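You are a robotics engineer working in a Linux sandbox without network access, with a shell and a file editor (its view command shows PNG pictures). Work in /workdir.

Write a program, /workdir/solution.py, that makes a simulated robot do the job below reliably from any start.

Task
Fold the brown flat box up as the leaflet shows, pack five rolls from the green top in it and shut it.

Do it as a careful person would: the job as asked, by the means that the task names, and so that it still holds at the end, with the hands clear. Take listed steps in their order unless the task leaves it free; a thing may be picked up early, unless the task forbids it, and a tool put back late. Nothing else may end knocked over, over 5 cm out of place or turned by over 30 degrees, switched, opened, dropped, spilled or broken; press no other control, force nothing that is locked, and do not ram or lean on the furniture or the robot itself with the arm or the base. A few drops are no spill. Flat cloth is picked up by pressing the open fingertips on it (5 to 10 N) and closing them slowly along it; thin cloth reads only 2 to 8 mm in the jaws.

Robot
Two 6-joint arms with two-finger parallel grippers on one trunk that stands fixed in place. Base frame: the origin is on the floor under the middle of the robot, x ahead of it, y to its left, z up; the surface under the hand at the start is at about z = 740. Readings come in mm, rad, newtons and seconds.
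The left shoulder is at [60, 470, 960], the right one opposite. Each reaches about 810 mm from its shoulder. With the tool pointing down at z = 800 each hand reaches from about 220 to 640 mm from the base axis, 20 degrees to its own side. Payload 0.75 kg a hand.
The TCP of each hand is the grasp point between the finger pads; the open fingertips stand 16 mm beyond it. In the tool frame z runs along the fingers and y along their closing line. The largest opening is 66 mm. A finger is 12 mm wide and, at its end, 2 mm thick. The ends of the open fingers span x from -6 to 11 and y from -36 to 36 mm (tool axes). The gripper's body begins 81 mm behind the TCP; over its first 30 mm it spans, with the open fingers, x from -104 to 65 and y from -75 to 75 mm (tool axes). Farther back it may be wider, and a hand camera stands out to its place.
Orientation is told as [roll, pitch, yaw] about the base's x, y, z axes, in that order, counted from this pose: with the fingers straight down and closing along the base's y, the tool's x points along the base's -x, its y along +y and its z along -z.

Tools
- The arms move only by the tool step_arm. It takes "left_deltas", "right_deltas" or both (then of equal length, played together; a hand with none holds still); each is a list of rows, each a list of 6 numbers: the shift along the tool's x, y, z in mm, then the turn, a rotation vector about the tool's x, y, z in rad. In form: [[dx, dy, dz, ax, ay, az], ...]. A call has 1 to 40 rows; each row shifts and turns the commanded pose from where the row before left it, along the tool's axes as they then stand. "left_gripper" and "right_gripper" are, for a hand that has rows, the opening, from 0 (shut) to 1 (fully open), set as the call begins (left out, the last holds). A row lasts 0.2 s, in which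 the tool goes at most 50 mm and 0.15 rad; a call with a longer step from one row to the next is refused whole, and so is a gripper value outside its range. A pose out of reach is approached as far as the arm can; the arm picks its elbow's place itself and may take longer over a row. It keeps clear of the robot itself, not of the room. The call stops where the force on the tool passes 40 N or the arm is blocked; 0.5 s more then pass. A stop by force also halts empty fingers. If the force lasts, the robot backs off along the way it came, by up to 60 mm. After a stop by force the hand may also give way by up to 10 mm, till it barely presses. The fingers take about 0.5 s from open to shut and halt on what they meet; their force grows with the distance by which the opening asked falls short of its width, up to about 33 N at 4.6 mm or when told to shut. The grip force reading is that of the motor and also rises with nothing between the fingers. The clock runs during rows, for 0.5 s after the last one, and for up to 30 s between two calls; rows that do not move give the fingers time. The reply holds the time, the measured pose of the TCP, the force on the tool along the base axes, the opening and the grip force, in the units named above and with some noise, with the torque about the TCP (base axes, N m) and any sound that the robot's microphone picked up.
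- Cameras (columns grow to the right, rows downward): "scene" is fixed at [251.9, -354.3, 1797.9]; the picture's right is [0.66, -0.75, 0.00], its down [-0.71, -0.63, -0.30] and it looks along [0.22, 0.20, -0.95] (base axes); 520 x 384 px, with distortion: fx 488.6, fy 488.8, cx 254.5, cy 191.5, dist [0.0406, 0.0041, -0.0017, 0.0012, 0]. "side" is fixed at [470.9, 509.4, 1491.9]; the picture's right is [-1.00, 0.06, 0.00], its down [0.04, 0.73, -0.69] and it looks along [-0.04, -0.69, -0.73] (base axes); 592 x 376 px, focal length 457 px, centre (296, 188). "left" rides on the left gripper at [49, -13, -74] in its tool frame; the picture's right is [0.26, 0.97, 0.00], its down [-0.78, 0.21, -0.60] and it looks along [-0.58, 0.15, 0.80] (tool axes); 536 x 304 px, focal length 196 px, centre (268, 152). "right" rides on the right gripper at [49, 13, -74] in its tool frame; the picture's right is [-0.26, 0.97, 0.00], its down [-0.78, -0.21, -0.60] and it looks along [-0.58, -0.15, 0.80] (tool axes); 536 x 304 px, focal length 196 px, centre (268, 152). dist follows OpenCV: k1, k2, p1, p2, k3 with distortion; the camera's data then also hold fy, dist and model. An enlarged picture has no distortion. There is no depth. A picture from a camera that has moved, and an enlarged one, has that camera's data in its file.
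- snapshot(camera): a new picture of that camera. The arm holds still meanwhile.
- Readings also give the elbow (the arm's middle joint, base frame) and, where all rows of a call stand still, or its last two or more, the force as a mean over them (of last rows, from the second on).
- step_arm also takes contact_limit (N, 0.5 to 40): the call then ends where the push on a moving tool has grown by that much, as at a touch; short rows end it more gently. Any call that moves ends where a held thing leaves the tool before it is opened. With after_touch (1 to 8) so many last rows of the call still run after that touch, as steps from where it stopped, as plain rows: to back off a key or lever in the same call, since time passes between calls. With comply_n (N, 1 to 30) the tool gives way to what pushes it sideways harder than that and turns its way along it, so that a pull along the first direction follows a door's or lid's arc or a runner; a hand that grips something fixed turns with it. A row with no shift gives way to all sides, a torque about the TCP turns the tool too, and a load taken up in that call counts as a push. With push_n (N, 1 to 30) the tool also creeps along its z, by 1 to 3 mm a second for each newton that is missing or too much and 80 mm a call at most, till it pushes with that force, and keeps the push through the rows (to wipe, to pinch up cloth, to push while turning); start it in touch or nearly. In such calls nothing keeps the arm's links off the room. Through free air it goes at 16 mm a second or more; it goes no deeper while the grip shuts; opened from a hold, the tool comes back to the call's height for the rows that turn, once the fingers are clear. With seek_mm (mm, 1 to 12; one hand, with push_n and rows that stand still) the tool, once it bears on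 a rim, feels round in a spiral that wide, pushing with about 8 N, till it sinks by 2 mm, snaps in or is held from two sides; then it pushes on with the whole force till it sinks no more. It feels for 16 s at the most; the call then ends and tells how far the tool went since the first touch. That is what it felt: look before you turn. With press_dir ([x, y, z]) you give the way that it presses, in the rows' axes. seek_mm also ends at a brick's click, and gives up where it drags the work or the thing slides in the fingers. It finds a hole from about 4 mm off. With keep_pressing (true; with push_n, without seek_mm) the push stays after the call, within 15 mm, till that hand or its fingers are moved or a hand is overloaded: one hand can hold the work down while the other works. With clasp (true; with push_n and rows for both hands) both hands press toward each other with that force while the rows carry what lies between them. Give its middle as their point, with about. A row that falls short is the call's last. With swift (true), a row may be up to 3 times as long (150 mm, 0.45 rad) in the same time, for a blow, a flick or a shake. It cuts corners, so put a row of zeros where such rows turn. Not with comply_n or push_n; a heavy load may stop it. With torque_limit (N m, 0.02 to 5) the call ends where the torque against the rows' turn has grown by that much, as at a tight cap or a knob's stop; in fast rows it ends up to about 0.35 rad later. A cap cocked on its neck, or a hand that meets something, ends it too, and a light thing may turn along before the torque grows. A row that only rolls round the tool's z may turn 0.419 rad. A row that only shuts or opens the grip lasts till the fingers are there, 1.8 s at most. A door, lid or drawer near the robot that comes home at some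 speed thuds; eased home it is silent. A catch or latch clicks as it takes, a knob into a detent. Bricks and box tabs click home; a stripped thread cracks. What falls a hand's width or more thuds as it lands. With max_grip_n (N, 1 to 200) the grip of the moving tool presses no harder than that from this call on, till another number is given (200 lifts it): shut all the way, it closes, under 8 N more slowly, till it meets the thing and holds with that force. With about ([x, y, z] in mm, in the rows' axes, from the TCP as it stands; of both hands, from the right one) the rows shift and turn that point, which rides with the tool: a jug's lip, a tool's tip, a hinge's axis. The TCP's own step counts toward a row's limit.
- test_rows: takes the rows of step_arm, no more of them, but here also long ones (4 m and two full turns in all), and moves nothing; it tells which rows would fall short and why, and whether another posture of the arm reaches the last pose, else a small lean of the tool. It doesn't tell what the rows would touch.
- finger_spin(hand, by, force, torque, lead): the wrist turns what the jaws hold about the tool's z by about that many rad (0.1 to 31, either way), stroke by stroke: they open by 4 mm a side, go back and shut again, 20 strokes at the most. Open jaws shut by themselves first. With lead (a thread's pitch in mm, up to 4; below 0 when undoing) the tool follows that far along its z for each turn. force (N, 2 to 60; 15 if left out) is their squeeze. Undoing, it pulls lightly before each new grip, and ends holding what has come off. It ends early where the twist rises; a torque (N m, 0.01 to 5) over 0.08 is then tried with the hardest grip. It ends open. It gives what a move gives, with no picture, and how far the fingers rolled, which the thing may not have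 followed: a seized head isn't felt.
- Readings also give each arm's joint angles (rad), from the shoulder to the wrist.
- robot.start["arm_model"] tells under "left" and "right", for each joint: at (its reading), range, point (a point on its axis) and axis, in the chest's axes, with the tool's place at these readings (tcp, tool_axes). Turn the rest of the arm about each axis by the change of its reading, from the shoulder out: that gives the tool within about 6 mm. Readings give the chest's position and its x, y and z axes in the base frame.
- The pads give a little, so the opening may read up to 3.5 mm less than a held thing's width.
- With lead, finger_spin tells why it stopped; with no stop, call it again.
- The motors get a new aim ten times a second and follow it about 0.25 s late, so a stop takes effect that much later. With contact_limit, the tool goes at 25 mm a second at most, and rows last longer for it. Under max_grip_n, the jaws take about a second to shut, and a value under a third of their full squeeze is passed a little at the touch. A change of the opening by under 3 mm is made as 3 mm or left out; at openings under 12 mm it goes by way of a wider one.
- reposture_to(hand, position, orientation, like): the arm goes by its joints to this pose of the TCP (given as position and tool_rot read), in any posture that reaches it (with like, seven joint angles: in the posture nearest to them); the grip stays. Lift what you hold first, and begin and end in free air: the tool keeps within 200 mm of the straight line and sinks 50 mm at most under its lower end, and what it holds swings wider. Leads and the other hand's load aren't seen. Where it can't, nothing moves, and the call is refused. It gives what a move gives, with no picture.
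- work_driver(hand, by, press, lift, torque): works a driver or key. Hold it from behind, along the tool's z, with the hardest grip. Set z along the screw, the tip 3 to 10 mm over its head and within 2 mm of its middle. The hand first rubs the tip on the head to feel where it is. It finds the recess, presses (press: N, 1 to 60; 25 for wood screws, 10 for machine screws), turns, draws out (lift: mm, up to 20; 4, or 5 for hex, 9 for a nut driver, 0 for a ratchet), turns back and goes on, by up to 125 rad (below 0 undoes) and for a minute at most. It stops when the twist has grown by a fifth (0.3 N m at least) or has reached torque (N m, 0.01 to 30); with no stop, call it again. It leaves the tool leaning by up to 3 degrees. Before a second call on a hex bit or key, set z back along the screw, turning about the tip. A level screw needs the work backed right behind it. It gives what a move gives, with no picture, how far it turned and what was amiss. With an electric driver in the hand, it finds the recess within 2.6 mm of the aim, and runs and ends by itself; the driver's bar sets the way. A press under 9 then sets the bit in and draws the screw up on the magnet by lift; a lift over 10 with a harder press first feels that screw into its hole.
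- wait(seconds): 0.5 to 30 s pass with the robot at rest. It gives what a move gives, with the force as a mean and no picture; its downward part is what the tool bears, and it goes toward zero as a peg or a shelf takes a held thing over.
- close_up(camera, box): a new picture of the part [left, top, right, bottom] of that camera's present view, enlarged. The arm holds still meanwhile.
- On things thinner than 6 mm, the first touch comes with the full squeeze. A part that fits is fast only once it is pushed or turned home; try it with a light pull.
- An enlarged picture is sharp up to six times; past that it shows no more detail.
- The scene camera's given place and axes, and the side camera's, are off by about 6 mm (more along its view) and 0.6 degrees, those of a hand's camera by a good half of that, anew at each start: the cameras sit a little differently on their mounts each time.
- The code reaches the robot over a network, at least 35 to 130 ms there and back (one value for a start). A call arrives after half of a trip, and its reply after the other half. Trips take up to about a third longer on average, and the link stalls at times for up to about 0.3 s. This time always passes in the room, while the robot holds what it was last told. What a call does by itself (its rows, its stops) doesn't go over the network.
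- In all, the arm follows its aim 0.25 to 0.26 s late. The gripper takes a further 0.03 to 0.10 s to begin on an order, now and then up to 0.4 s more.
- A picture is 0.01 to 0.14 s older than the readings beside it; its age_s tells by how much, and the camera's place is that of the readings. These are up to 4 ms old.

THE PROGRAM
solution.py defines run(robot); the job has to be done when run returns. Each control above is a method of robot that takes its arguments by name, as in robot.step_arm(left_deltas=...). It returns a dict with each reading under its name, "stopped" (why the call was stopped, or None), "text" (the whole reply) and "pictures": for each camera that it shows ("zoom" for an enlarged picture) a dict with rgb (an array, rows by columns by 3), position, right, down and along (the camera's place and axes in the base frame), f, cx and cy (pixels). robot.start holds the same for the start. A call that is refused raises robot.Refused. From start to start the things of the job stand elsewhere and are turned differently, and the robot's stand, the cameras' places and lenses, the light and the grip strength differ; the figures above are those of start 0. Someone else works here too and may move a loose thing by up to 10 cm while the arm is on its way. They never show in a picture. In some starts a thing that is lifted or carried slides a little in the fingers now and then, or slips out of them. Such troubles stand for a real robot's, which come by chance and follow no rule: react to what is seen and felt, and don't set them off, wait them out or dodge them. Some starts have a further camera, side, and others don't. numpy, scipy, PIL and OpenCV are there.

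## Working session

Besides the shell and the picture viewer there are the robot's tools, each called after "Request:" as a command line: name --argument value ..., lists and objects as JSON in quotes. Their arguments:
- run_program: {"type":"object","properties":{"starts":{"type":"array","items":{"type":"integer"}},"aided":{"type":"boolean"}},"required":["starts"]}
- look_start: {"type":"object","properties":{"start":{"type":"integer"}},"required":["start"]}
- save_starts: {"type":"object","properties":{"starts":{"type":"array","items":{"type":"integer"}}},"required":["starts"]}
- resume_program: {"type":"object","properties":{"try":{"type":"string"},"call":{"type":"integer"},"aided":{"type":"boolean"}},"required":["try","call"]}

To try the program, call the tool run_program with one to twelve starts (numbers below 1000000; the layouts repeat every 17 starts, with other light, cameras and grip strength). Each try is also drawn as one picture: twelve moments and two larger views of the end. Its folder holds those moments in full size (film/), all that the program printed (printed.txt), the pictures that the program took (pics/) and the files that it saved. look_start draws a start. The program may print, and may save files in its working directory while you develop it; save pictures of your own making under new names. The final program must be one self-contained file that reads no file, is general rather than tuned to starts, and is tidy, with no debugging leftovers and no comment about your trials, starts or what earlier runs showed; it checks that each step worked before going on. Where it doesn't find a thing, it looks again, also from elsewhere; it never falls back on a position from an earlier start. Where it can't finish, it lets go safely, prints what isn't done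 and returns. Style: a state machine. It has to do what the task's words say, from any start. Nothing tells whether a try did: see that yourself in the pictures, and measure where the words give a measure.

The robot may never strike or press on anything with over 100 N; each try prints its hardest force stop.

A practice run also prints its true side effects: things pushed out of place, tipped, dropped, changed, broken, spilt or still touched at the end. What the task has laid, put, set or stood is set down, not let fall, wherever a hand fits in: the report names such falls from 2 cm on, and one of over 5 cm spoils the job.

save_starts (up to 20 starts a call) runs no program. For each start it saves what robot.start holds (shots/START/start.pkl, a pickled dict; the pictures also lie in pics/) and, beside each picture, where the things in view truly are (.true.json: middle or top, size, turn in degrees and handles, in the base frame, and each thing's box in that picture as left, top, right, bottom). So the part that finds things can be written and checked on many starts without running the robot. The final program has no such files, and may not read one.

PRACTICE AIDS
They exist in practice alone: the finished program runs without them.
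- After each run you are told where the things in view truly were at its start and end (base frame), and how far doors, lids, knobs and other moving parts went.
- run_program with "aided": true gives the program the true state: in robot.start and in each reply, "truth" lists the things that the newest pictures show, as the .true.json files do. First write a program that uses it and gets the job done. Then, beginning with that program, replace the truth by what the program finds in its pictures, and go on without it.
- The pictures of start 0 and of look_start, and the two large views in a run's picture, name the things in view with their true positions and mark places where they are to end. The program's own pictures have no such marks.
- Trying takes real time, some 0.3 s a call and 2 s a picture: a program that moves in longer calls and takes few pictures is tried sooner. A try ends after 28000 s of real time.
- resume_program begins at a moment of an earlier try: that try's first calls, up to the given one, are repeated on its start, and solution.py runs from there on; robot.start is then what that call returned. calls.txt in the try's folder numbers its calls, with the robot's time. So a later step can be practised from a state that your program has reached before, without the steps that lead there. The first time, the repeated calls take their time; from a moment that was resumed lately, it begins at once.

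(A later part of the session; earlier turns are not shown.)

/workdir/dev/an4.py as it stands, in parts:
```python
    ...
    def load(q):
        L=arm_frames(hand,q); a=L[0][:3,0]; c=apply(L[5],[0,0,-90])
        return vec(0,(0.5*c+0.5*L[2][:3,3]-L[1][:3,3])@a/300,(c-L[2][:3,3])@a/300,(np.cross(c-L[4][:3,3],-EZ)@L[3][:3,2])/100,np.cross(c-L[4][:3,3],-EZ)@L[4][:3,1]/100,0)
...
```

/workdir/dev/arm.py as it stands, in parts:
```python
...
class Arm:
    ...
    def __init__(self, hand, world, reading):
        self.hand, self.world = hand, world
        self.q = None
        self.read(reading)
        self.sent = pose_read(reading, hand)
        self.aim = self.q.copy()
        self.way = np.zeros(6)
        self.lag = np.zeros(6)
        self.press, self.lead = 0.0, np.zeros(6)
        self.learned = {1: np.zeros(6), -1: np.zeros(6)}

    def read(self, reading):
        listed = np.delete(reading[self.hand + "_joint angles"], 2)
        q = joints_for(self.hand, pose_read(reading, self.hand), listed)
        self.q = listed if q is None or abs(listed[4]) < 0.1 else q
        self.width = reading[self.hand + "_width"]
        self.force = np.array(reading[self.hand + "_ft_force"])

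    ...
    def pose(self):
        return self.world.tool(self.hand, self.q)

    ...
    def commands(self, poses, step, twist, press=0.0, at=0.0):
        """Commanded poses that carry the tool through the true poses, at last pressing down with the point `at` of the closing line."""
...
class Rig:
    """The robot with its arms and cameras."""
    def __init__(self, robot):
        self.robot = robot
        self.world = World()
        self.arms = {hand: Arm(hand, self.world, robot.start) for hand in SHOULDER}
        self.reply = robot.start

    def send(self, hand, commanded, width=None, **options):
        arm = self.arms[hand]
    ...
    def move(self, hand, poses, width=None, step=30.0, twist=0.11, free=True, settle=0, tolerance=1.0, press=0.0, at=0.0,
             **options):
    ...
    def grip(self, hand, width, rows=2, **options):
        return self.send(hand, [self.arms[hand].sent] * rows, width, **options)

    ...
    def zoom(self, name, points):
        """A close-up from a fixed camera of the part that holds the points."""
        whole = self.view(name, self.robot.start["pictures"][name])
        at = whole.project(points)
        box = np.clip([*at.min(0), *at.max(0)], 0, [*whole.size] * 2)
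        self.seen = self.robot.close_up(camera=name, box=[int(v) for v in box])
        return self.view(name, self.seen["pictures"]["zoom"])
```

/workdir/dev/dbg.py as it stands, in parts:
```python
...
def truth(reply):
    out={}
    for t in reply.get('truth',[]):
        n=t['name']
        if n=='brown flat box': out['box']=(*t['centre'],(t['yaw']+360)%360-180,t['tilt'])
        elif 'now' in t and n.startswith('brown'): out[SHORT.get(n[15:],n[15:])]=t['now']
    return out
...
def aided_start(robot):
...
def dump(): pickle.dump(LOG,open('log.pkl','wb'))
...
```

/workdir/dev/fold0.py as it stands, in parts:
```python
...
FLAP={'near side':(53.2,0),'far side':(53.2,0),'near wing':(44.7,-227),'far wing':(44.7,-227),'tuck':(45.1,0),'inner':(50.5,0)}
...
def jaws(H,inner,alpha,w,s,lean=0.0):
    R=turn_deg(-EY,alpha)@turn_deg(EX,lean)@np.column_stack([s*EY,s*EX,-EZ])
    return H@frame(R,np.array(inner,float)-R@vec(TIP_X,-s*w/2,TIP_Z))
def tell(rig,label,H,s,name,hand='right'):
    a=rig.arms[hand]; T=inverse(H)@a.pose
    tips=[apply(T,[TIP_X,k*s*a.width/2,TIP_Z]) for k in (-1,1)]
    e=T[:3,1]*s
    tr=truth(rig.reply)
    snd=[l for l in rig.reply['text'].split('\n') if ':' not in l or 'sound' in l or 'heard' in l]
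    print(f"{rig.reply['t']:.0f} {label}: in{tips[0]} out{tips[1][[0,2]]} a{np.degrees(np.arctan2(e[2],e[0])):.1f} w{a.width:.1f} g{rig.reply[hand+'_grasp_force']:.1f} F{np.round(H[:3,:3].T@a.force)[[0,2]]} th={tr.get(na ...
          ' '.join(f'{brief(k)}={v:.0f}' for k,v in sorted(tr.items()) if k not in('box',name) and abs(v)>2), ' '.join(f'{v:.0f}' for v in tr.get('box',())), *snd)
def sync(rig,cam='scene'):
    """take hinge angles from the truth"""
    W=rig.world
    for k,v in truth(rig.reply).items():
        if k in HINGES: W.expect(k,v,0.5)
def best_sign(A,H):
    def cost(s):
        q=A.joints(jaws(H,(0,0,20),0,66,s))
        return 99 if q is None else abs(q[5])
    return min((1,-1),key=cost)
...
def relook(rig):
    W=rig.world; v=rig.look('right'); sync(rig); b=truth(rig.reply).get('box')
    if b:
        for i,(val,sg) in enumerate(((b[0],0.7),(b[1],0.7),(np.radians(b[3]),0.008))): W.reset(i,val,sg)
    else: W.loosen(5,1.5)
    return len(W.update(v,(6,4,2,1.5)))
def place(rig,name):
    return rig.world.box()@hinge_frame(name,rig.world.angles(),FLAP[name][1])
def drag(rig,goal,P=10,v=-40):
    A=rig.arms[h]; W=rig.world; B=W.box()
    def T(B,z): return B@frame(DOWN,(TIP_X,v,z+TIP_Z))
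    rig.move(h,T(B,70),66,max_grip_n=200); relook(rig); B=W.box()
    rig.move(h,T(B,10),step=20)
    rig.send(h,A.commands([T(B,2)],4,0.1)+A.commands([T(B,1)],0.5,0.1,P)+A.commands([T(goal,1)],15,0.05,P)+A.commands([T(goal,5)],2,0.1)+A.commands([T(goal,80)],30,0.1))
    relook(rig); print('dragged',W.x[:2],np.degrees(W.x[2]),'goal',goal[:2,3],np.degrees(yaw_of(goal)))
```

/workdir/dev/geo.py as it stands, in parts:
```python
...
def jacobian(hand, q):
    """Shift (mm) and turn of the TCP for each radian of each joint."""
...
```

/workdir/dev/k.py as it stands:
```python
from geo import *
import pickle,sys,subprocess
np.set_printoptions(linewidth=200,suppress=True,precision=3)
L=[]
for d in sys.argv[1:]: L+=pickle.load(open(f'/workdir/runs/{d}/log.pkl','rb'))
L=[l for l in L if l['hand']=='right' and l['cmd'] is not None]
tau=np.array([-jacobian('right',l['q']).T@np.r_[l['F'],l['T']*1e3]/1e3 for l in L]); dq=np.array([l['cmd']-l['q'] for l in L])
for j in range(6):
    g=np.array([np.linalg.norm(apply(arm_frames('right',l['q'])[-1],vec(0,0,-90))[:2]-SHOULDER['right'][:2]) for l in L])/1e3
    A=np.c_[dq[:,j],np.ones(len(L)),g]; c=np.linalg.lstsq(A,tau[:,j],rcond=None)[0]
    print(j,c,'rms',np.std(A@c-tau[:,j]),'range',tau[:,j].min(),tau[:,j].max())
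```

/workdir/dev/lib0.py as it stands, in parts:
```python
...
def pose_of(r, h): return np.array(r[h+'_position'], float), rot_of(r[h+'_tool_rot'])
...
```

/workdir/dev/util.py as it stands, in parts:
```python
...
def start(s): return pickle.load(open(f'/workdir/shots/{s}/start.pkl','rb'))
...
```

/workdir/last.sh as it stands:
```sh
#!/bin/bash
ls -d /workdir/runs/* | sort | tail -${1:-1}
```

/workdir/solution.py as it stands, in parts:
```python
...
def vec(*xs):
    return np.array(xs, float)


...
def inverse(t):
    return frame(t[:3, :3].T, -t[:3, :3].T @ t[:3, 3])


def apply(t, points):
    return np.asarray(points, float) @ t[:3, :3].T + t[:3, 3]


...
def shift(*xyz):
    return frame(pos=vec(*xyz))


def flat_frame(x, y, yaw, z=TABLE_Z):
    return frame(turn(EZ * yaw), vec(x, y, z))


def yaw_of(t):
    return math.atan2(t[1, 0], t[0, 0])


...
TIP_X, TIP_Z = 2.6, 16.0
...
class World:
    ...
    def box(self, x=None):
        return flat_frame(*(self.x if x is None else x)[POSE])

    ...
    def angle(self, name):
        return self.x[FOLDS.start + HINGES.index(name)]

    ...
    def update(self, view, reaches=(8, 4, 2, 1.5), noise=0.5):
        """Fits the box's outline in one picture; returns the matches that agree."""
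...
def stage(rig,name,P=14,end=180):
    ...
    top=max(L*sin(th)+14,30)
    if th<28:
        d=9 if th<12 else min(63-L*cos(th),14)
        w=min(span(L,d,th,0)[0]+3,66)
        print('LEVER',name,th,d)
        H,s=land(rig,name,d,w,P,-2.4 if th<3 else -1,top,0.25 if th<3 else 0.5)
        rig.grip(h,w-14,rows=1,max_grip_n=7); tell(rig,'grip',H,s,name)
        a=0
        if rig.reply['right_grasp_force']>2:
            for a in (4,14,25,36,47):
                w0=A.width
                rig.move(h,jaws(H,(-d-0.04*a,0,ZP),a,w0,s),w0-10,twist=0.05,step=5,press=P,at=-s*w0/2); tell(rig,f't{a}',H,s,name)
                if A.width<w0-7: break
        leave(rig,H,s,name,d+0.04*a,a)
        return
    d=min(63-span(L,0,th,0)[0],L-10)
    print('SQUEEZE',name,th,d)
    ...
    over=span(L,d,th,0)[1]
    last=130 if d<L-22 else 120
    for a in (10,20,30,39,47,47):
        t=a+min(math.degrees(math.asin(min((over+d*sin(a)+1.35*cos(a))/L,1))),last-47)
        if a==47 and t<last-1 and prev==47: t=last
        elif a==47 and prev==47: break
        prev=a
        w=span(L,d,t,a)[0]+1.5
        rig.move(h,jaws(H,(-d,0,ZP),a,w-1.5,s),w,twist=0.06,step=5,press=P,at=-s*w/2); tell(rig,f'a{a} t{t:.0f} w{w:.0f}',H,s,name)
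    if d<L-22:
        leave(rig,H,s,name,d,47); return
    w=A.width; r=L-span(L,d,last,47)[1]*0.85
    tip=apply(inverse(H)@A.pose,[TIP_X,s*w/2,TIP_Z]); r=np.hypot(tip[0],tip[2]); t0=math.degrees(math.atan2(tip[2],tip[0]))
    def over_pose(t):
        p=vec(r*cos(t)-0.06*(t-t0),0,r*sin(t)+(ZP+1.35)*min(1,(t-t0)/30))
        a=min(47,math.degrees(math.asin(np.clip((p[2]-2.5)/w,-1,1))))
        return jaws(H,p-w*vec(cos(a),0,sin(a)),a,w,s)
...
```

View /workdir/tmp/m.png

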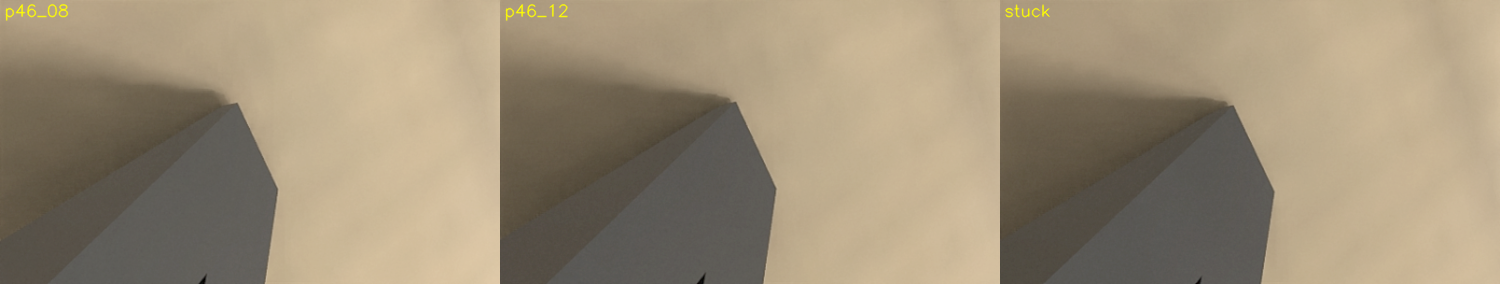

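```bash
cd /workdir/dev; cat >> dbg.py <<'E'

class Counted:
    def __init__(self,robot,n=0): self._r=robot; self.n=n; self.start=robot.start; self.Refused=robot.Refused
    def __getattr__(self,k):
        f=getattr(self._r,k)
        def g(**kw):
            self.n+=1
            return f(**kw)
        return g
MARKS={}
def mark(rig,label,**extra):
    """a moment to resume from: after a standstill call"""
    rig.grip('right',None,rows=1)
    W=rig.world
    MARKS[label]=dict(call=rig.robot.n,world=dict(x=W.x.copy(),cov=W.cov.copy(),mount=dict(W.mount)),
        arms={h:{k:pickle.loads(pickle.dumps(v)) for k,v in a.__dict__.items() if k!='world'} for h,a in rig.arms.items()},
        cams={k:{kk:(vv if kk!='rgb' else vv.shape) for kk,vv in p.items()} for k,p in rig.cams.items()},extra=extra)
    pickle.dump(MARKS,open('marks.pkl','wb')); print('MARK',label,rig.robot.n)
def begin(robot):
    if STATE is None: return aided_start(Counted(robot))
    import base64,zlib
    m=pickle.loads(zlib.decompress(base64.b64decode(STATE)))
    rig=Rig(Counted(robot,m['call'])); rig.world.__dict__.update(m['world'])
    for h,a in rig.arms.items(): a.__dict__.update(m['arms'][h]); a.read(robot.start)
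    rig.cams={k:dict(p,rgb=np.zeros(p['rgb'],np.uint8)) for k,p in m['cams'].items()}
    rig.extra=m['extra']
    return rig
E
sed -i 's/rig.robot.start\[.pictures.\]\[hand\]/rig.cams[hand]/' dbg.py
python3 - <<'E'
s=open('arm.py').read()
s=s.replace("        self.reply = robot.start\n","        self.reply = robot.start\n        self.cams = robot.start.get(\"pictures\")\n")
s=s.replace('self.robot.start["pictures"][name]','self.cams[name]')
s=s.replace("        self.lag = np.zeros(6)\n","        self.lag = np.zeros(6)\n        self.run_up = np.zeros(6)\n",1)
open('arm.py','w').write(s)
E
cat > build.py <<'E'
import sys,re,pickle,base64,zlib,glob
args=sys.argv[1:]; state=None
if args and '@' in args[-1]:
    run,label=args.pop().split('@'); d=glob.glob(f'/workdir/runs/{int(run):03d}_*')[0]
    m=pickle.load(open(d+'/marks.pkl','rb'))[label]; print('resume',d.split('/')[-1],m['call'])
    state=base64.b64encode(zlib.compress(pickle.dumps(m))).decode()
if args[0]=='+': args=['geo','vis','rob0','world','arm','dbg','fold0']+args[1:]
out=[]
for f in args:
    s=open('/workdir/dev/'+f+'.py').read()
    s=re.sub(r'^from \w+ import \*\n','',s,flags=re.M)
    out.append(s.strip('\n')+'\n')
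open('/workdir/solution.py','w').write('\n\n'.join(out)+f'\nSTATE={state!r}\n')
E
cat > ../p.sh <<'E'
#!/bin/bash
d=$(/workdir/last.sh); echo $d; grep -v '^ *$' $d/printed.txt | cut -c1-${2:-170} | tail -n +${1:-1}
E
chmod +x ../p.sh
cat > fold1.py <<'E'
from fold0 import *
def sin(a): return math.sin(math.radians(a))
def cos(a): return math.cos(math.radians(a))
ZP=-0.5
TOP=36
def goto_station(rig,goal,tol=12):
    W=rig.world
    for k in range(4):
        if np.linalg.norm(W.box()[:2,3]-goal[:2,3])<tol and abs(yaw_of(W.box())-yaw_of(goal))<0.06: return
        drag(rig,goal)
def hover(rig,name,pose_of,w,top):
    A=rig.arms[h]; H=place(rig,name); s=best_sign(A,H)
    goal=pose_of(H,s,top)
    if np.linalg.norm(A.pose[:2,3]-goal[:2,3])>70:
        up=A.pose.copy(); up[2,3]=max(up[2,3],850)
        rig.move(h,[up,pose_of(H,s,95)],w,max_grip_n=200)
    rig.move(h,goal,w,max_grip_n=200)
    relook(rig); H=place(rig,name)
    return H,s
def land(rig,name,d,w,P,tilt,top,at):
    A=rig.arms[h]
    H,s=hover(rig,name,lambda H,s,z:jaws(H,(-d,0,z),tilt,w,s),w,top)
    rig.move(h,jaws(H,(-d,0,top),tilt,w,s),settle=1)
    rig.move(h,jaws(H,(-d,0,6),tilt,w,s),step=15,settle=2,tolerance=0.8)
    rig.send(h,A.commands([jaws(H,(-d,0,ZP+0.5),tilt,w,s)],4,0.1)+A.commands([jaws(H,(-d,0,ZP),tilt,w,s)],0.3,0.1,P,-s*w*at)); tell(rig,'down',H,s,name)
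    return H,s
def span(L,d,th,a):
    over=L*sin(th-a)-d*sin(a)-1.35*cos(a)
    return (L*cos(th)+d)*cos(a)+(L*sin(th)-1.35)*sin(a)+1.35*sin(th-a)-0.087*over, over
def leave(rig,H,s,name,d,a,top):
    A=rig.arms[h]
    rig.send(h,A.commands([jaws(H,(-d,0,ZP),a,66,s)],12,0.1,5,-s*33)+A.commands([jaws(H,(-d,0,ZP),4,66,s)],12,0.12,3,-s*33)
             +A.commands([jaws(H,(-d,0,5),4,66,s)],4,0.1)+A.commands([jaws(H,(-d,0,top),4,66,s)],25,0.1),66,max_grip_n=200)
    tell(rig,'up',H,s,name); sync(rig)
def lever(rig,name,P=14):
    W=rig.world; A=rig.arms[h]; L=FLAP[name][0]; th=max(W.angle(name),0)
    top=max(L*sin(th)+14,30)
    d=9 if th<8 else min(63-span(L,0,th,0)[0],22)
    w=min(span(L,d,th,0)[0]+3,66)
    print('LEVER',name,th,round(d))
    H,s=land(rig,name,d,w,P,-2.4 if th<3 else -1.5,top,0.25 if th<3 else 0.45)
    rig.grip(h,w-22,rows=1,max_grip_n=7 if th<3 else 8); tell(rig,'grip',H,s,name)
    a=0
    if rig.reply['right_grasp_force']>2:
        w1=A.width; d1=d-(w-w1)/2
        for a,p,tw in ((10,P,0.04),(24,P-1,0.06),(TOP,P-3,0.06)):
            w0=A.width
            rig.move(h,jaws(H,(-d1,0,ZP),a,w0,s),twist=tw,step=5,press=p,at=-s*w0/2); tell(rig,f't{a}',H,s,name)
            if A.width<w1-16: break
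        else:
            rig.grip(h,None,rows=3,max_grip_n=13); tell(rig,'hard',H,s,name)
    leave(rig,H,s,name,d,a,L+12)
def squeeze(rig,name,P=12,last=122):
    W=rig.world; A=rig.arms[h]; L=FLAP[name][0]; th=W.angle(name)
    d=min(63-span(L,0,th,0)[0],L-10)
    print('SQUEEZE',name,th,round(d))
    w=min(span(L,d,th,0)[0]+5,66)
    H,s=land(rig,name,d,w,P,2,L*sin(th)+14,0.5)
    over=span(L,d,th,0)[1]
    path=[(a,min(last,a+math.degrees(math.asin(min((over+d*sin(a)+1.35*cos(a))/L,1))))) for a in (12,24,TOP)]
    path+=[(TOP,t) for t in np.linspace(path[-1][1],last,math.ceil((last-path[-1][1])/14)+1)[1:]]
    for a,t in path:
        w=span(L,d,t,a)[0]+1.5
        rig.move(h,jaws(H,(-d,0,ZP),a,w-1.5,s),w,twist=0.06,step=5,press=P+(t>95)*3,at=-s*w/2); tell(rig,f'a{a} t{t:.0f} w{w:.0f}',H,s,name)
    leave(rig,H,s,name,d,TOP,L+12)
def astride(H,r,t,a,w,s,dx=0):
    """the middle between the fingertips on the flap, r from the crease"""
    mid=vec(r*cos(t)+dx,0,r*sin(t)+ZP-0.8)
    return jaws(H,mid-w/2*vec(cos(a),0,sin(a)),a,w,s)
def crease(rig,name,end=167):
    W=rig.world; A=rig.arms[h]; L=FLAP[name][0]; th=W.angle(name)
    print('CREASE',name,th)
    r=L-13; a0=max(th-90,-12)
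    H,s=hover(rig,name,lambda H,s,z:shift(0,0,z-L)@astride(H,L,th,a0,30,s),30,L+18)
    rig.move(h,astride(H,r,th,a0,30,s),step=12,settle=1); tell(rig,'astride',H,s,name)
    rig.move(h,[astride(H,r,th+(a0+90-th)*k,a0,2,s) for k in (0,0.3,1)],0,step=5,free=False); tell(rig,'grip',H,s,name)
    top=142 if L>50 else 138
    for ts in (np.arange(a0+95,116,5),np.linspace(120,top,5)):
        rig.move(h,[astride(H,r,t,t-90,2,s) for t in ts],free=False,press=2); tell(rig,f't{ts[-1]:.0f}',H,s,name)
    def on(t,a,w):
        p=vec(r*cos(t)+1.0*sin(t),0,r*sin(t)-1.0*cos(t)+ZP-0.8)
        return jaws(H,p-w*vec(cos(a),0,sin(a)),a,w,s)
    rig.move(h,on(top,top-90,14),14,free=False,press=6,at=s*7); tell(rig,f'open',H,s,name)
    rig.move(h,on(top+4,35,24),24,free=False,press=9,at=s*12); tell(rig,f'open',H,s,name)
    for t,F in ((154,11),(161,13),(end,15)):
        a=math.degrees(math.asin((r*sin(t)-3)/24))*0.6
        rig.move(h,on(t,a,24),step=5,twist=0.08,press=F,at=s*12); tell(rig,f'flat{t}',H,s,name)
    rig.move(h,[on(t,10,24) for t in (155,140,120)],step=8,free=False); tell(rig,'back',H,s,name)
    rig.move(h,[on(100,10,24),shift(0,0,30)@on(90,5,24)],step=12,free=False); tell(rig,'up',H,s,name); sync(rig)
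def fold(rig,name,target=85):
    for k in range(8):
        th=rig.world.angle(name)
        if th>target: break
        (lever if th<30 else squeeze if th<55 else crease)(rig,name)
E
cat > e7.py <<'E'
from fold1 import *
def run(robot):
  try:
    rig=begin(robot); W=rig.world
    for name in ('far side','near side'):
        goto_station(rig,flat_frame(425,-370,0))
        fold(rig,name,70)
        mark(rig,name)
  finally:
    dump(); print(' '*2600)
E
python3 - <<'E'
s=open('fold0.py').read()
a=s.index('def tell'); b=s.index('def sync')
s=s[:a]+'''def tell(rig,label,H,s,name,hand='right'):
    a=rig.arms[hand]; T=inverse(H)@a.pose
    tips=[apply(T,[TIP_X,k*s*a.width/2,TIP_Z]) for k in (-1,1)]
    e=T[:3,1]*s; F=H[:3,:3].T@a.force
    tr=truth(rig.reply); b=tr.get('box')
    snd=[l for l in rig.reply['text'].split('\\n') if ':' not in l or 'sound' in l or 'heard' in l]
    print(f"{label}: in {tips[0][0]:.0f},{tips[0][2]:.1f} out {tips[1][0]:.0f},{tips[1][2]:.0f} a{np.degrees(np.arctan2(e[2],e[0])):.0f} w{a.width:.1f} g{rig.reply[hand+'_grasp_force']:.0f} F{F[0]:.0f},{F[2]:.0f} th={tr.get(name)}",
          f'box {b[0]:.0f} {b[1]:.0f} {b[3]:.0f}'+(f' UP {b[2]:.0f} {b[4]}' if b[2]>742 or b[4]>1 else '') if b else '', *snd)
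'''+s[b:]
open('fold0.py','w').write(s)
E
python3 build.py + fold1 e7
```

```text
(no output)
```

Request:
run_program --starts '[2]' --aided true

```text
start 2: the program ran to its end; ended at 345 s after 224 calls; force stops 2, the hardest at 52 N; side effects: none; picture: runs/017_start2/film.png
truly, at the start (base frame, mm): brown flat box middle [435.0, -249.0, 741.0], turned 179.0 degrees; roll middle [347.0, 76.0, 750.0], turned -33.0 degrees; brown flat box inside top [435.0, -250.0, 743.0], turned 179.0 degrees; roll middle [310.0, -24.0, 750.0], turned -65.0 degrees; roll middle [440.0, -20.0, 750.0], turned 10.0 degrees; roll middle [447.0, 82.0, 750.0], turned 29.0 degrees; roll middle [556.0, 22.0, 750.0], turned 82.0 degrees; brown flat box right side middle [302.0, -246.0, 741.0], turned to 0.0 degrees (shut 90.0, open 0.0); brown flat box front wall middle [437.0, -140.0, 741.0], turned to -0.0 degrees (shut 90.0, open 0.0); brown flat box back wall middle [433.0, -357.0, 741.0], turned to -0.0 degrees (shut 90.0, open 0.0); brown flat box right front ear middle [304.0, -139.0, 741.0], turned to -0.0 degrees (shut 90.0, open 0.0); brown flat box wall top middle [438.0, -111.0, 741.0], turned to -0.0 degrees (shut 90.0, open 0.0); brown flat box right back ear middle [300.0, -354.0, 741.0], turned to 0.0 degrees (shut 90.0, open 0.0); brown flat box inner wall middle [438.0, -81.0, 741.0], turned to -0.0 degrees (shut 90.0, open 0.0); brown flat box left side middle [568.0, -251.0, 741.0], turned to 0.0 degrees (shut 90.0, open 0.0); brown flat box left front ear middle [570.0, -144.0, 741.0], turned to -0.0 degrees (shut 90.0, open 0.0)
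truly, at the end (base frame, mm): brown flat box middle [502.0, -360.0, 742.0], turned 180.0 degrees; roll middle [347.0, 76.0, 750.0], turned -33.0 degrees; brown flat box inside top [502.0, -362.0, 743.0], turned 180.0 degrees; roll middle [310.0, -24.0, 750.0], turned -65.0 degrees; roll middle [440.0, -20.0, 750.0], turned 10.0 degrees; roll middle [447.0, 82.0, 750.0], turned 29.0 degrees; roll middle [556.0, 22.0, 750.0], turned 82.0 degrees; brown flat box right side middle [391.0, -359.0, 768.0], turned to 81.3 degrees (shut 90.0, open 0.0); brown flat box right front ear middle [392.0, -252.0, 768.0], turned to -0.8 degrees (shut 90.0, open 0.0); brown flat box right back ear middle [390.0, -467.0, 768.0], turned to -1.1 degrees (shut 90.0, open 0.0); brown flat box front wall middle [503.0, -252.0, 742.0], turned to 0.1 degrees (shut 90.0, open 0.0); brown flat box back wall middle [501.0, -468.0, 742.0], turned to -0.0 degrees (shut 90.0, open 0.0); brown flat box wall top middle [503.0, -222.0, 742.0], turned to -0.0 degrees (shut 90.0, open 0.0); brown flat box inner wall middle [503.0, -193.0, 742.0], turned to -0.1 degrees (shut 90.0, open 0.0); brown flat box right lid wing middle [378.0, -574.0, 742.0], turned to 0.3 degrees (shut 90.0, open 0.0); brown flat box lid middle [500.0, -571.0, 741.0], turned to 0.0 degrees (shut 90.0, open 0.0)
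truly, parts that move: brown flat box right side turns from 90 (shut) to 0 (open) degrees: 0 at the start, 0 to 142.8 on the way, 81.3 at the end; brown flat box front wall turns from 90 (shut) to 0 (open) degrees: -0 at the start, -0 to 0.7 on the way, 0.1 at the end; brown flat box back wall turns from 90 (shut) to 0 (open) degrees: -0 at the start, -0 to 0.2 on the way, -0 at the end; brown flat box right front ear turns from 90 (shut) to 0 (open) degrees: -0 at the start, -11.7 to 0.4 on the way, -0.8 at the end; brown flat box wall top turns from 90 (shut) to 0 (open) degrees: -0 at the start, -0.3 to -0 on the way, -0 at the end; brown flat box right back ear turns from 90 (shut) to 0 (open) degrees: 0 at the start, -11.8 to 0.5 on the way, -1.1 at the end; brown flat box inner wall turns from 90 (shut) to 0 (open) degrees: -0 at the start, -0.2 to -0 on the way, -0.1 at the end; brown flat box left side turns from 90 (shut) to 0 (open) degrees: 0 at the start, 0 to 60 on the way, 28.7 at the end
```

```bash
cd /workdir; ./p.sh 8
```

```text
/workdir/runs/017_start2
LEVER far side 0 9
down: in -8,-2.3 out 58,-5 a-2 w66.1 g0 F-4,16 th=0.2 box 426 -360 0
grip: in -6,-2.5 out 54,-5 a-2 w59.7 g7 F8,21 th=0.3 box 428 -360 0
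t10: in -9,-1.3 out 49,8 a10 w58.5 g6 F15,6 th=13.4 box 424 -360 0
t24: in -7,0.2 out 34,17 a23 w44.5 g0 F3,4 th=5.4 box 425 -360 0
t36: in -7,1.1 out 29,26 a36 w43.3 g0 F9,-1 th=5.4 box 425 -360 0
up: in -9,65.9 out 57,71 a4 w66.1 g0 F-3,-7 th=5.4 box 422 -359 0
LEVER far side 5.4 9
down: in -11,-2.0 out 55,-4 a-2 w66.1 g0 F-1,19 th=5.4 box 422 -359 0
grip: in -10,-2.1 out 52,-4 a-2 w61.9 g9 F-1,19 th=5.3 box 422 -359 0
t10: in -10,-0.7 out 51,9 a9 w61.6 g6 F17,6 th=18.6 box 422 -359 0
t24: in -7,-0.0 out 33,17 a23 w43.3 g0 F8,4 th=9.4 box 417 -359 -1
up: in -10,67.4 out 56,72 a4 w66.1 g0 F-3,-7 th=9.4 box 412 -359 0
LEVER far side 9.4 11
down: in -12,-1.9 out 55,-4 a-1 w66.1 g0 F3,19 th=9.4 box 412 -359 0
grip: in -11,-2.2 out 52,-4 a-2 w62.3 g9 F-2,20 th=9.4 box 412 -359 0
t10: in -11,-0.9 out 50,9 a9 w61.6 g6 F14,7 th=23.0 box 412 -359 0
t24: in -10,0.3 out 37,20 a23 w51.3 g0 F10,5 th=13.6 box 402 -359 -1
t36: in -9,1.4 out 27,27 a35 w44.1 g0 F10,-1 th=13.6 box 402 -360 -1
up: in -9,69.4 out 57,74 a4 w66.1 g0 F-3,-7 th=13.4 box 398 -359 0
LEVER far side 13.4 12
down: in -13,-1.7 out 53,-3 a-1 w66.1 g1 F1,22 th=13.4 box 398 -359 0
grip: in -13,-1.6 out 50,-3 a-2 w63.1 g6 F4,21 th=13.4 box 399 -360 0
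t10: in -11,-0.7 out 48,9 a10 w59.7 g6 F15,8 th=27.5 box 398 -360 0
t24: in -11,0.6 out 34,20 a23 w48.6 g10 F7,4 th=37.3 box 386 -360 -1
t36: in -11,1.9 out 28,30 a36 w48.3 g8 F12,2 th=49.7 box 385 -359 -1
hard: in -12,2.9 out 26,30 a36 w46.7 g10 F6,3 th=50.2 box 384 -359 -1
up: in -10,68.5 out 56,74 a4 w65.7 g0 F-3,-7 th=17.1 box 382 -359 -1
LEVER far side 17.1 13
down: in -15,-1.8 out 51,-4 a-2 w66.1 g0 F-2,19 th=17.1 box 382 -359 -1
grip: in -15,-1.5 out 49,-4 a-2 w63.8 g8 F-5,20 th=17.0 box 383 -359 -1
t10: in -11,-0.0 out 42,9 a9 w54.0 g0 F5,3 th=25.3 box 375 -359 0
t24: in -12,0.9 out 32,20 a23 w48.3 g6 F11,4 th=38.1 box 368 -358 -1
t36: in -13,1.6 out 27,30 a36 w48.3 g6 F9,7 th=49.9 box 368 -358 -1
hard: in -13,1.5 out 26,30 a36 w48.3 g13 F7,8 th=50.4 box 368 -358 -1
up: in -11,67.9 out 55,73 a4 w66.1 g0 F5,-5 th=18.7 box 366 -358 -1
LEVER far side 18.7 14
down: in -12,-1.4 out 54,-3 a-1 w66.1 g0 F-3,18 th=18.7 box 366 -358 -1
grip: in -10,-1.3 out 50,-3 a-1 w59.7 g6 F-3,18 th=18.8 box 368 -358 0
t10: in -9,-0.2 out 41,8 a9 w50.2 g4 F14,6 th=32.4 box 360 -359 -1
t24: in -11,0.7 out 31,19 a24 w46.0 g8 F11,4 th=46.0 box 353 -359 -1
t36: in -11,1.7 out 25,28 a36 w45.2 g7 F8,8 th=58.1 box 353 -359 -1
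hard: in -11,1.7 out 25,28 a36 w45.2 g7 F8,9 th=58.3 box 353 -359 -1
up: in -12,67.5 out 54,72 a4 w66.1 g0 F-3,-7 th=25.6 box 350 -359 -1
LEVER far side 25.6 16
down: in -18,-1.4 out 48,-3 a-1 w66.1 g0 F-1,21 th=23.0 box 349 -360 0
grip: in -17,-1.4 out 46,-3 a-2 w63.1 g6 F-2,24 th=23.2 box 349 -360 0
t10: in -15,0.1 out 42,10 a10 w57.4 g5 F15,3 th=39.0 box 348 -360 0
t24: in -13,0.7 out 29,19 a24 w46.0 g3 F10,2 th=51.4 box 338 -360 -1
up: in -15,66.7 out 51,72 a4 w65.7 g0 F-2,-8 th=24.1 box 332 -359 0
LEVER far side 24.1 16
down: in -13,-0.9 out 53,-2 a-1 w66.1 g1 F-5,17 th=21.7 box 330 -360 0
grip: in -10,-1.2 out 48,-3 a-1 w57.8 g7 F-4,20 th=21.8 box 333 -359 0
t10: in -10,-0.1 out 37,8 a9 w48.6 g4 F15,6 th=34.4 box 324 -360 0
t24: in -13,1.2 out 29,19 a24 w45.2 g5 F10,2 th=48.3 box 318 -360 -1
t36: in -13,1.6 out 23,28 a35 w44.8 g4 F3,19 th=59.8 box 317 -360 -1
hard: in -13,1.6 out 23,28 a36 w44.8 g5 F4,19 th=60.0 box 317 -360 -1
up: in -14,67.5 out 51,73 a4 w65.7 g0 F-2,-7 th=30.1 box 317 -360 -1
MARK far side 125
dragged [ 417.1 -366.5] -1.1423930294190294 goal [ 425. -370.] 0.0
LEVER near side 0.3 9
down: in -10,0.0 out 56,-3 a-3 w65.7 g0 F-6,23 th=0.3 box 417 -366 -1
grip: in -9,-0.0 out 54,-3 a-3 w62.7 g6 F-1,20 th=0.3 box 416 -366 -1
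t10: in -5,0.2 out 46,9 a10 w52.1 g1 F2,8 th=0.1 box 412 -366 -1
t24: in -2,-0.3 out 37,17 a24 w42.6 g0 F13,21 th=0.1 box 409 -365 0
STOPPED stopped in row 2 (right hand): the force on the tool passed its limit at 48 N (the readings are from after the stop); the commanded pose is now the measured one
up: in -5,1.4 out 44,24 a25 w54.7 g0 F-2,0 th=0.7 box 414 -365 -1
LEVER near side 0.7 9
down: in -10,-0.0 out 55,-3 a-3 w65.0 g0 F-6,30 th=0.7 box 416 -366 -1
grip: in -8,-0.1 out 54,-3 a-3 w62.3 g4 F2,26 th=0.7 box 415 -366 -1
t10: in -8,-0.1 out 52,10 a10 w61.6 g7 F11,22 th=15.2 box 415 -366 -1
t24: in -8,-0.3 out 47,24 a23 w60.0 g7 F15,24 th=31.5 box 415 -366 -1
t36: in -8,-0.2 out 39,33 a35 w58.1 g6 F14,26 th=45.8 box 415 -366 -1
hard: in -5,0.3 out 35,28 a35 w48.6 g1 F5,9 th=32.5 box 423 -366 0
up: in -10,63.6 out 56,68 a4 w66.1 g0 F2,-8 th=16.5 box 427 -364 1
LEVER near side 16.5 13
down: in -15,0.0 out 51,-2 a-2 w66.1 g0 F4,19 th=16.5 box 428 -364 1
grip: in -14,-0.0 out 49,-2 a-2 w63.5 g9 F1,21 th=16.5 box 427 -364 1
t10: in -14,0.2 out 47,10 a9 w61.9 g9 F6,20 th=30.7 box 427 -364 1
t24: in -14,-0.1 out 41,23 a23 w59.3 g6 F10,21 th=48.9 box 427 -364 1
t36: in -13,0.0 out 32,31 a35 w54.7 g7 F13,22 th=63.7 box 427 -364 1
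hard: in -8,0.2 out 31,28 a35 w47.9 g13 F12,20 th=51.1 box 437 -365 0
up: in -12,63.9 out 53,68 a4 w65.7 g0 F3,-8 th=27.9 box 440 -365 0
LEVER near side 27.9 17
down: in -18,0.0 out 48,-2 a-2 w66.1 g1 F2,18 th=27.9 box 440 -365 0
grip: in -17,-0.0 out 45,-2 a-2 w62.3 g6 F-1,20 th=28.0 box 439 -365 0
t10: in -17,0.0 out 42,10 a9 w59.3 g6 F7,18 th=44.1 box 439 -365 0
t24: in -16,-0.1 out 34,21 a23 w54.0 g6 F11,18 th=63.2 box 439 -365 0
t36: in -15,-0.1 out 22,26 a35 w45.2 g0 F14,19 th=84.7 box 439 -365 0
up: in -17,62.5 out 49,67 a4 w66.1 g0 F2,-9 th=22.8 box 440 -363 1
LEVER near side 22.8 15
down: in -17,0.2 out 49,-2 a-2 w66.1 g0 F4,16 th=22.8 box 440 -363 1
grip: in -16,0.1 out 47,-2 a-2 w63.1 g8 F1,19 th=22.9 box 440 -363 1
t10: in -15,0.1 out 45,10 a9 w60.0 g7 F7,17 th=38.5 box 440 -363 1
t24: in -14,-0.1 out 37,22 a23 w55.5 g5 F12,19 th=57.1 box 440 -363 1
t36: in -12,0.1 out 28,28 a35 w49.0 g4 F11,9 th=75.3 box 440 -363 1
hard: in -12,0.0 out 25,26 a35 w44.8 g3 F13,16 th=80.5 box 440 -363 1
up: in -16,63.0 out 50,67 a4 w65.7 g0 F2,-8 th=37.5 box 444 -363 1
SQUEEZE near side 37.5 23
down: in -22,-0.2 out 44,2 a2 w65.7 g0 F-2,21 th=30.9 box 448 -364 0
a12 t56 w60: in -20,-0.0 out 37,12 a12 w58.5 g0 F16,22 th=47.0 box 447 -364 0
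a24 t75 w53: in -22,-0.4 out 26,20 a24 w51.7 g0 F18,24 th=67.5 box 449 -363 0
a36 t95 w45: in -23,-0.5 out 12,24 a35 w42.9 g0 F20,25 th=87.0 box 451 -363 1
a36 t108 w33: in -22,-0.8 out 3,17 a35 w30.8 g0 F21,30 th=95.7 box 457 -363 0
a36 t122 w21: in -23,-0.8 out -9,9 a35 w17.5 g0 F22,31 th=107.6 box 461 -363 0
STOPPED stopped in row 2 (right hand): the force on the tool passed its limit at 52 N (the readings are from after the stop); the commanded pose is now the measured one
up: in -31,5.7 out 2,30 a36 w40.7 g22 F-5,17 th=56.6 box 479 -364 -1
CREASE near side 56.6
astride: in 3,30.2 out 32,24 a-13 w29.6 g0 F1,-5 th=49.8 box 472 -362 0
grip: in 3,35.9 out 4,35 a-14 w1.9 g33 F9,3 th=76.0 box 478 -358 1
t113: in -21,32.5 out -19,33 a21 w1.9 g33 F12,8 th=111.0 box 480 -359 1
t142: in -36,20.4 out -35,22 a50 w1.9 g33 F17,12 th=138.8 box 482 -359 1
open: in -45,5.8 out -35,17 a50 w14.8 g3 F14,12 th=137.0 box 491 -359 0
open: in -55,1.7 out -34,16 a34 w24.7 g2 F-11,3 th=135.2 box 491 -359 0
flat154: in -59,5.2 out -36,15 a22 w25.1 g4 F-7,10 th=137.7 box 491 -359 0
flat161: in -62,7.8 out -37,14 a15 w25.5 g6 F-2,17 th=140.2 box 491 -359 0
flat167: in -63,9.5 out -38,13 a8 w25.5 g6 F-0,26 th=142.8 box 492 -359 0
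back: in -46,25.2 out -23,29 a9 w23.9 g0 F-10,-6 th=86.4 box 502 -360 0
up: in -22,61.6 out 2,64 a5 w23.9 g0 F-11,-3 th=81.3 box 502 -360 0
MARK near side 224
```

```bash
cd /workdir/dev; python3 k.py 017_start2 016_start2; cat > k2.py <<'E'
from geo import *
import pickle,sys
np.set_printoptions(linewidth=200,suppress=True,precision=1)
L=pickle.load(open(f'/workdir/runs/{sys.argv[1]}/log.pkl','rb'))
for i,l in list(enumerate(L))[int(sys.argv[2]):int(sys.argv[3])]:
    if l['hand']!='right': continue
    tau=-jacobian('right',l['q']).T@np.r_[l['F'],l['T']*1e3]/1e3
    print(i,'P%2d'%l['press'],'way',''.join('+-0'[0 if w>0 else 1 if w<0 else 2] for w in l['way']),'cmd-q',(l['cmd']-l['q'])[[1,2,4]]*1e3,'aim-q',(l['aim']-l['q'])[[1,2,4]]*1e3,'tau',tau[[1,2,4]],'F',l['F'][[0,2]],'q',np.round(l['q'][[1,2,4]]*57.3))
E
python3 k2.py 017_start2 12 34
```

```text
0 [91.228 -0.188  0.811] rms 0.39140883622753186 range -1.6395899999999999 1.9666000000000008
1 [105.418  -0.34    4.364] rms 2.172786700973183 range -3.653756323287816 11.11401239666075
2 [291.981   0.821  -0.738] rms 1.6023387551061863 range -5.9911923496499835 7.358020415807368
3 [ 1.697  0.039 -0.131] rms 0.2079239356923743 range -0.7558458208053849 0.5144128487596994
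4 [37.15  -1.716  3.407] rms 1.9792403550212656 range -6.828326089934455 3.4884407591246376
5 [ 1.805 -0.002 -0.033] rms 0.06150222322814709 range -0.2706819104643079 0.1772165198743545
12 P 0 way +-+--+ cmd-q [-29.3   4.   -3.5] aim-q [-3.5 -3.2  2. ] tau [0.5 5.  3.5] F [18.8 -4.9] q [44. 76. 61.]
13 P 0 way -----+ cmd-q [-31.8  -5.   -2.3] aim-q [1.3 2.9 3.2] tau [-1.7  0.7  1.1] F [ 6.3 -5. ] q [44. 75. 61.]
14 P 0 way -+++-- cmd-q [ 7.1  6.8 -3.1] aim-q [-4.2 -0.4  2.4] tau [2.1 1.9 0.4] F [3.5 3.3] q [46. 76. 58.]
15 P 0 way --++-- cmd-q [-34.7   3.1   2.7] aim-q [-1.6 -4.   8.2] tau [-0.4  3.2  2.5] F [13.2 -5.6] q [46. 76. 58.]
16 P 0 way ---++- cmd-q [-34.1  -6.4   1.2] aim-q [ 0.3  1.5 -2.9] tau [-3.5 -2.5 -0.4] F [-3.4 -6.1] q [46. 76. 58.]
17 P14 way -+-+-- cmd-q [32.9  5.  -1.7] aim-q [-2.9 -0.5  9.8] tau [ 7.2  2.2 -1.2] F [-4.  16.4] q [47. 76. 57.]
18 P14 way -+-+-- cmd-q [34.3  1.8 -1.6] aim-q [-1.5 -3.6  9.9] tau [11.1  7.   0.4] F [ 7.7 20.9] q [47. 76. 57.]
19 P14 way +-+--+ cmd-q [ 2.4 16.7 -2.4] aim-q [ 1.  -5.5 -3.1] tau [5.1 6.8 2.5] F [15.4  5.6] q [39. 91. 39.]
20 P13 way +-+--+ cmd-q [ 4.3 13.5  0.3] aim-q [  2.7  -8.7 -15.3] tau [2.5 2.4 0.9] F [3.  3.7] q [ 33. 106.  18.]
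21 P11 way +-+-++ cmd-q [ 4.5 18.8  3. ] aim-q [ 5.1 -1.   9.4] tau [ 1.4  3.4 -0.2] F [ 8.5 -0.6] q [ 31. 116.   8.]
22 P 0 way ---++- cmd-q [-30.4 -13.4  11.3] aim-q [ 3.5 -3.6  5.2] tau [-3.5 -2.6 -0.4] F [-2.8 -6.8] q [36. 83. 56.]
23 P 0 way -+-++- cmd-q [ 11.8 -18.3  12.5] aim-q [ 2.2 -8.5  6.4] tau [-1.9 -5.1 -2.9] F [-15.8   1.1] q [43. 77. 59.]
24 P 0 way +-+--+ cmd-q [-32.    4.8  -2.7] aim-q [ 2.6 -2.4  1.9] tau [0.6 4.6 3. ] F [16.7 -3.9] q [42. 78. 59.]
25 P 0 way ++---+ cmd-q [ 12.1 -17.3   7.5] aim-q [ 3.6 -6.  12. ] tau [-0.5 -3.8 -2.9] F [-12.4   4. ] q [42. 79. 58.]
26 P 0 way ++++-- cmd-q [12.   2.8 -0.3] aim-q [ 1.5 -3.4  4.2] tau [2.6 2.3 0.5] F [4.2 4.2] q [45. 79. 56.]
27 P 0 way -+-++- cmd-q [ 7.2 -6.  -1.2] aim-q [-4.5  5.3 -7.8] tau [-1.3 -4.8 -2.9] F [-15.4   2.9] q [45. 78. 57.]
28 P 0 way --++-- cmd-q [-30.1   5.7  -5. ] aim-q [ 2.5  1.5 -4.1] tau [0.5 5.  3.3] F [17.6 -5.4] q [45. 78. 56.]
29 P14 way -+-+-- cmd-q [37.8  7.8 -5.7] aim-q [ 1.6 -9.3  7.6] tau [ 8.8  3.7 -1. ] F [-0.8 19.3] q [45. 79. 55.]
30 P14 way -+-+-- cmd-q [38.4  5.9 -7.5] aim-q [  2.1 -11.2   5.8] tau [ 8.9  3.8 -0.9] F [-0.9 19.4] q [45. 79. 55.]
31 P14 way +-+--+ cmd-q [ 0.4 22.6 -9.6] aim-q [ -1.1   1.6 -11.6] tau [5.4 7.4 2.8] F [16.6  5.6] q [39. 92. 38.]
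32 P13 way +-+--+ cmd-q [3.1 9.7 1.9] aim-q [  1.5 -11.3 -14.5] tau [3.2 4.  1.2] F [7.7 4.4] q [ 33. 107.  18.]
33 P 0 way ---++- cmd-q [-26.5 -17.9  10.1] aim-q [ 7.  -4.6  1.4] tau [-3.5 -2.7 -0.4] F [-3.  -6.8] q [35. 84. 55.]
```

```bash
cd /workdir/dev; cat > e10.py <<'E'
from fold1 import *
def wait(rig,t):
    rig.reply=rig.robot.wait(seconds=t)
def run(robot):
  try:
    rig=begin(robot); W=rig.world; A=rig.arms[h]
    name='near side'; L=53.2; r=L-14
    def trial(top,hold):
        th=W.angle(name); a0=th-90
        H,s=hover(rig,name,lambda H,s,z:shift(0,0,z-L)@astride(H,L,th,a0,30,s),30,L+18)
        rig.move(h,astride(H,r,th,a0,30,s),step=12,settle=1)
        rig.grip(h,0)
        rig.move(h,[astride(H,r,t,t-90,2,s) for t in np.linspace(th,top,8)],free=False,press=1)
        t1=truth(rig.reply).get(name)
        if hold: wait(rig,hold)
        t2=truth(rig.reply).get(name)
        back=th if top>th else th-0.3*(th-top)
        rig.move(h,[astride(H,r,t,t-90,2,s) for t in np.linspace(top,back,8)],free=False)
        t3=truth(rig.reply).get(name)
        rig.grip(h,30); t4=truth(rig.reply).get(name)
        rig.move(h,shift(0,0,35)@astride(H,L,back,back-90,30,s)); t5=truth(rig.reply).get(name)
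        wait(rig,10); t6=truth(rig.reply).get(name); relook(rig)
        print('from',th,'to',t1,'hold',hold,t2,'back',t3,'open',t4,'up',t5,'later',t6,truth(rig.reply)['box'])
    relook(rig)
    for top,hold in ((120,0),(140,0),(140,30),(140,30),(70,0),(60,0),(50,0),(120,0),(120,30),(130,0)):
        trial(top,hold)
  finally:
    dump(); print(' '*2600)
E
python3 build.py + fold1 e10 '17@near side'
```

```text
resume 017_start2 224
```

Request:
resume_program --try "017_start2" --call 224 --aided true

```text
start 2: the program crashed; ended at 631 s after 99 calls; force stops 2, the hardest at 52 N; side effects: band box right side is still touched; picture: runs/018_start2/film.png
truly, at the start (base frame, mm): brown flat box middle [435.0, -249.0, 741.0], turned 179.0 degrees; roll middle [347.0, 76.0, 750.0], turned -33.0 degrees; brown flat box inside top [435.0, -250.0, 743.0], turned 179.0 degrees; roll middle [310.0, -24.0, 750.0], turned -65.0 degrees; roll middle [440.0, -20.0, 750.0], turned 10.0 degrees; roll middle [447.0, 82.0, 750.0], turned 29.0 degrees; roll middle [556.0, 22.0, 750.0], turned 82.0 degrees; brown flat box right side middle [302.0, -246.0, 741.0], turned to 0.0 degrees (shut 90.0, open 0.0); brown flat box front wall middle [437.0, -140.0, 741.0], turned to -0.0 degrees (shut 90.0, open 0.0); brown flat box back wall middle [433.0, -357.0, 741.0], turned to -0.0 degrees (shut 90.0, open 0.0); brown flat box right front ear middle [304.0, -139.0, 741.0], turned to -0.0 degrees (shut 90.0, open 0.0); brown flat box wall top middle [438.0, -111.0, 741.0], turned to -0.0 degrees (shut 90.0, open 0.0); brown flat box right back ear middle [300.0, -354.0, 741.0], turned to 0.0 degrees (shut 90.0, open 0.0); brown flat box inner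 wall middle [438.0, -81.0, 741.0], turned to -0.0 degrees (shut 90.0, open 0.0); brown flat box left side middle [568.0, -251.0, 741.0], turned to 0.0 degrees (shut 90.0, open 0.0); brown flat box left front ear middle [570.0, -144.0, 741.0], turned to -0.0 degrees (shut 90.0, open 0.0)
truly, at the end (base frame, mm): brown flat box middle [544.0, -368.0, 742.0], turned 177.0 degrees; roll middle [347.0, 76.0, 750.0], turned -33.0 degrees; brown flat box inside top [544.0, -370.0, 744.0], turned 177.0 degrees; roll middle [310.0, -24.0, 750.0], turned -65.0 degrees; roll middle [440.0, -20.0, 750.0], turned 10.0 degrees; roll middle [447.0, 82.0, 750.0], turned 29.0 degrees; roll middle [556.0, 22.0, 750.0], turned 82.0 degrees; brown flat box right side middle [426.0, -361.0, 767.0], turned to 64.9 degrees (shut 90.0, open 0.0); brown flat box right front ear middle [432.0, -254.0, 765.0], turned to -1.4 degrees (shut 90.0, open 0.0); brown flat box right back ear middle [419.0, -468.0, 767.0], turned to -1.5 degrees (shut 90.0, open 0.0); brown flat box front wall middle [550.0, -260.0, 742.0], turned to 0.7 degrees (shut 90.0, open 0.0); brown flat box back wall middle [537.0, -477.0, 743.0], turned to -1.0 degrees (shut 90.0, open 0.0); brown flat box wall top middle [552.0, -231.0, 742.0], turned to 0.2 degrees (shut 90.0, open 0.0); brown flat box inner wall middle [554.0, -201.0, 742.0], turned to 0.0 degrees (shut 90.0, open 0.0); brown flat box right lid wing middle [409.0, -575.0, 743.0], turned to 0.3 degrees (shut 90.0, open 0.0); brown flat box lid middle [531.0, -579.0, 742.0], turned to -0.1 degrees (shut 90.0, open 0.0)
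truly, parts that move: brown flat box right side turns from 90 (shut) to 0 (open) degrees: 0 at the start, 0 to 142.8 on the way, 64.9 at the end; brown flat box front wall turns from 90 (shut) to 0 (open) degrees: -0 at the start, -0 to 1 on the way, 0.7 at the end; brown flat box back wall turns from 90 (shut) to 0 (open) degrees: -0 at the start, -1.1 to 0.9 on the way, -1 at the end; brown flat box right front ear turns from 90 (shut) to 0 (open) degrees: -0 at the start, -11.7 to 0.4 on the way, -1.4 at the end; brown flat box wall top turns from 90 (shut) to 0 (open) degrees: -0 at the start, -0.3 to 0.2 on the way, 0.2 at the end; brown flat box right back ear turns from 90 (shut) to 0 (open) degrees: 0 at the start, -11.8 to 0.5 on the way, -1.5 at the end; brown flat box inner wall turns from 90 (shut) to 0 (open) degrees: -0 at the start, -0.2 to -0 on the way, 0 at the end; brown flat box left side turns from 90 (shut) to 0 (open) degrees: 0 at the start, 0 to 60 on the way, 28.7 at the end
                                                                                                                                                                                                                                                                                                                                                                                                                                                                                                                                                                                                                                                                                                                                                                                                                                                                                                                                                                                                                                                                                                                                                                                                                                                                                                                                                                       
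Traceback (most recent call last):
  File "solution.py", line 936, in run
    trial(top,hold)
    ~~~~~^^^^^^^^^^
  File "solution.py", line 928, in trial
    rig.move(h,[astride(H,r,t,t-90,2,s) for t in np.linspace(top,back,8)],free=False)
    ~~~~~~~~^^^^^^^^^^^^^^^^^^^^^^^^^^^^^^^^^^^^^^^^^^^^^^^^^^^^^^^^^^^^^^^^^^^^^^^^^
  File "solution.py", line 654, in move
    self.send(hand, arm.commands(poses if isinstance(poses, list) else [poses], step, twist, press, at), width, **options)
    ~~~~~~~~~^^^^^^^^^^^^^^^^^^^^^^^^^^^^^^^^^^^^^^^^^^^^^^^^^^^^^^^^^^^^^^^^^^^^^^^^^^^^^^^^^^^^^^^^^^^^^^^^^^^^^^^^^^^^^
  File "solution.py", line 737, in send_logged
    r=_send(self,hand,commanded,width,**o); a=self.arms[hand]
  File "solution.py", line 642, in send
    raise RuntimeError(short[0])
RuntimeError: right hand out of reach, approached as far as the arm can: row 15 (row 15: the arm can't take that pose from this posture; short by 3.0 mm and 0.035 rad)
```

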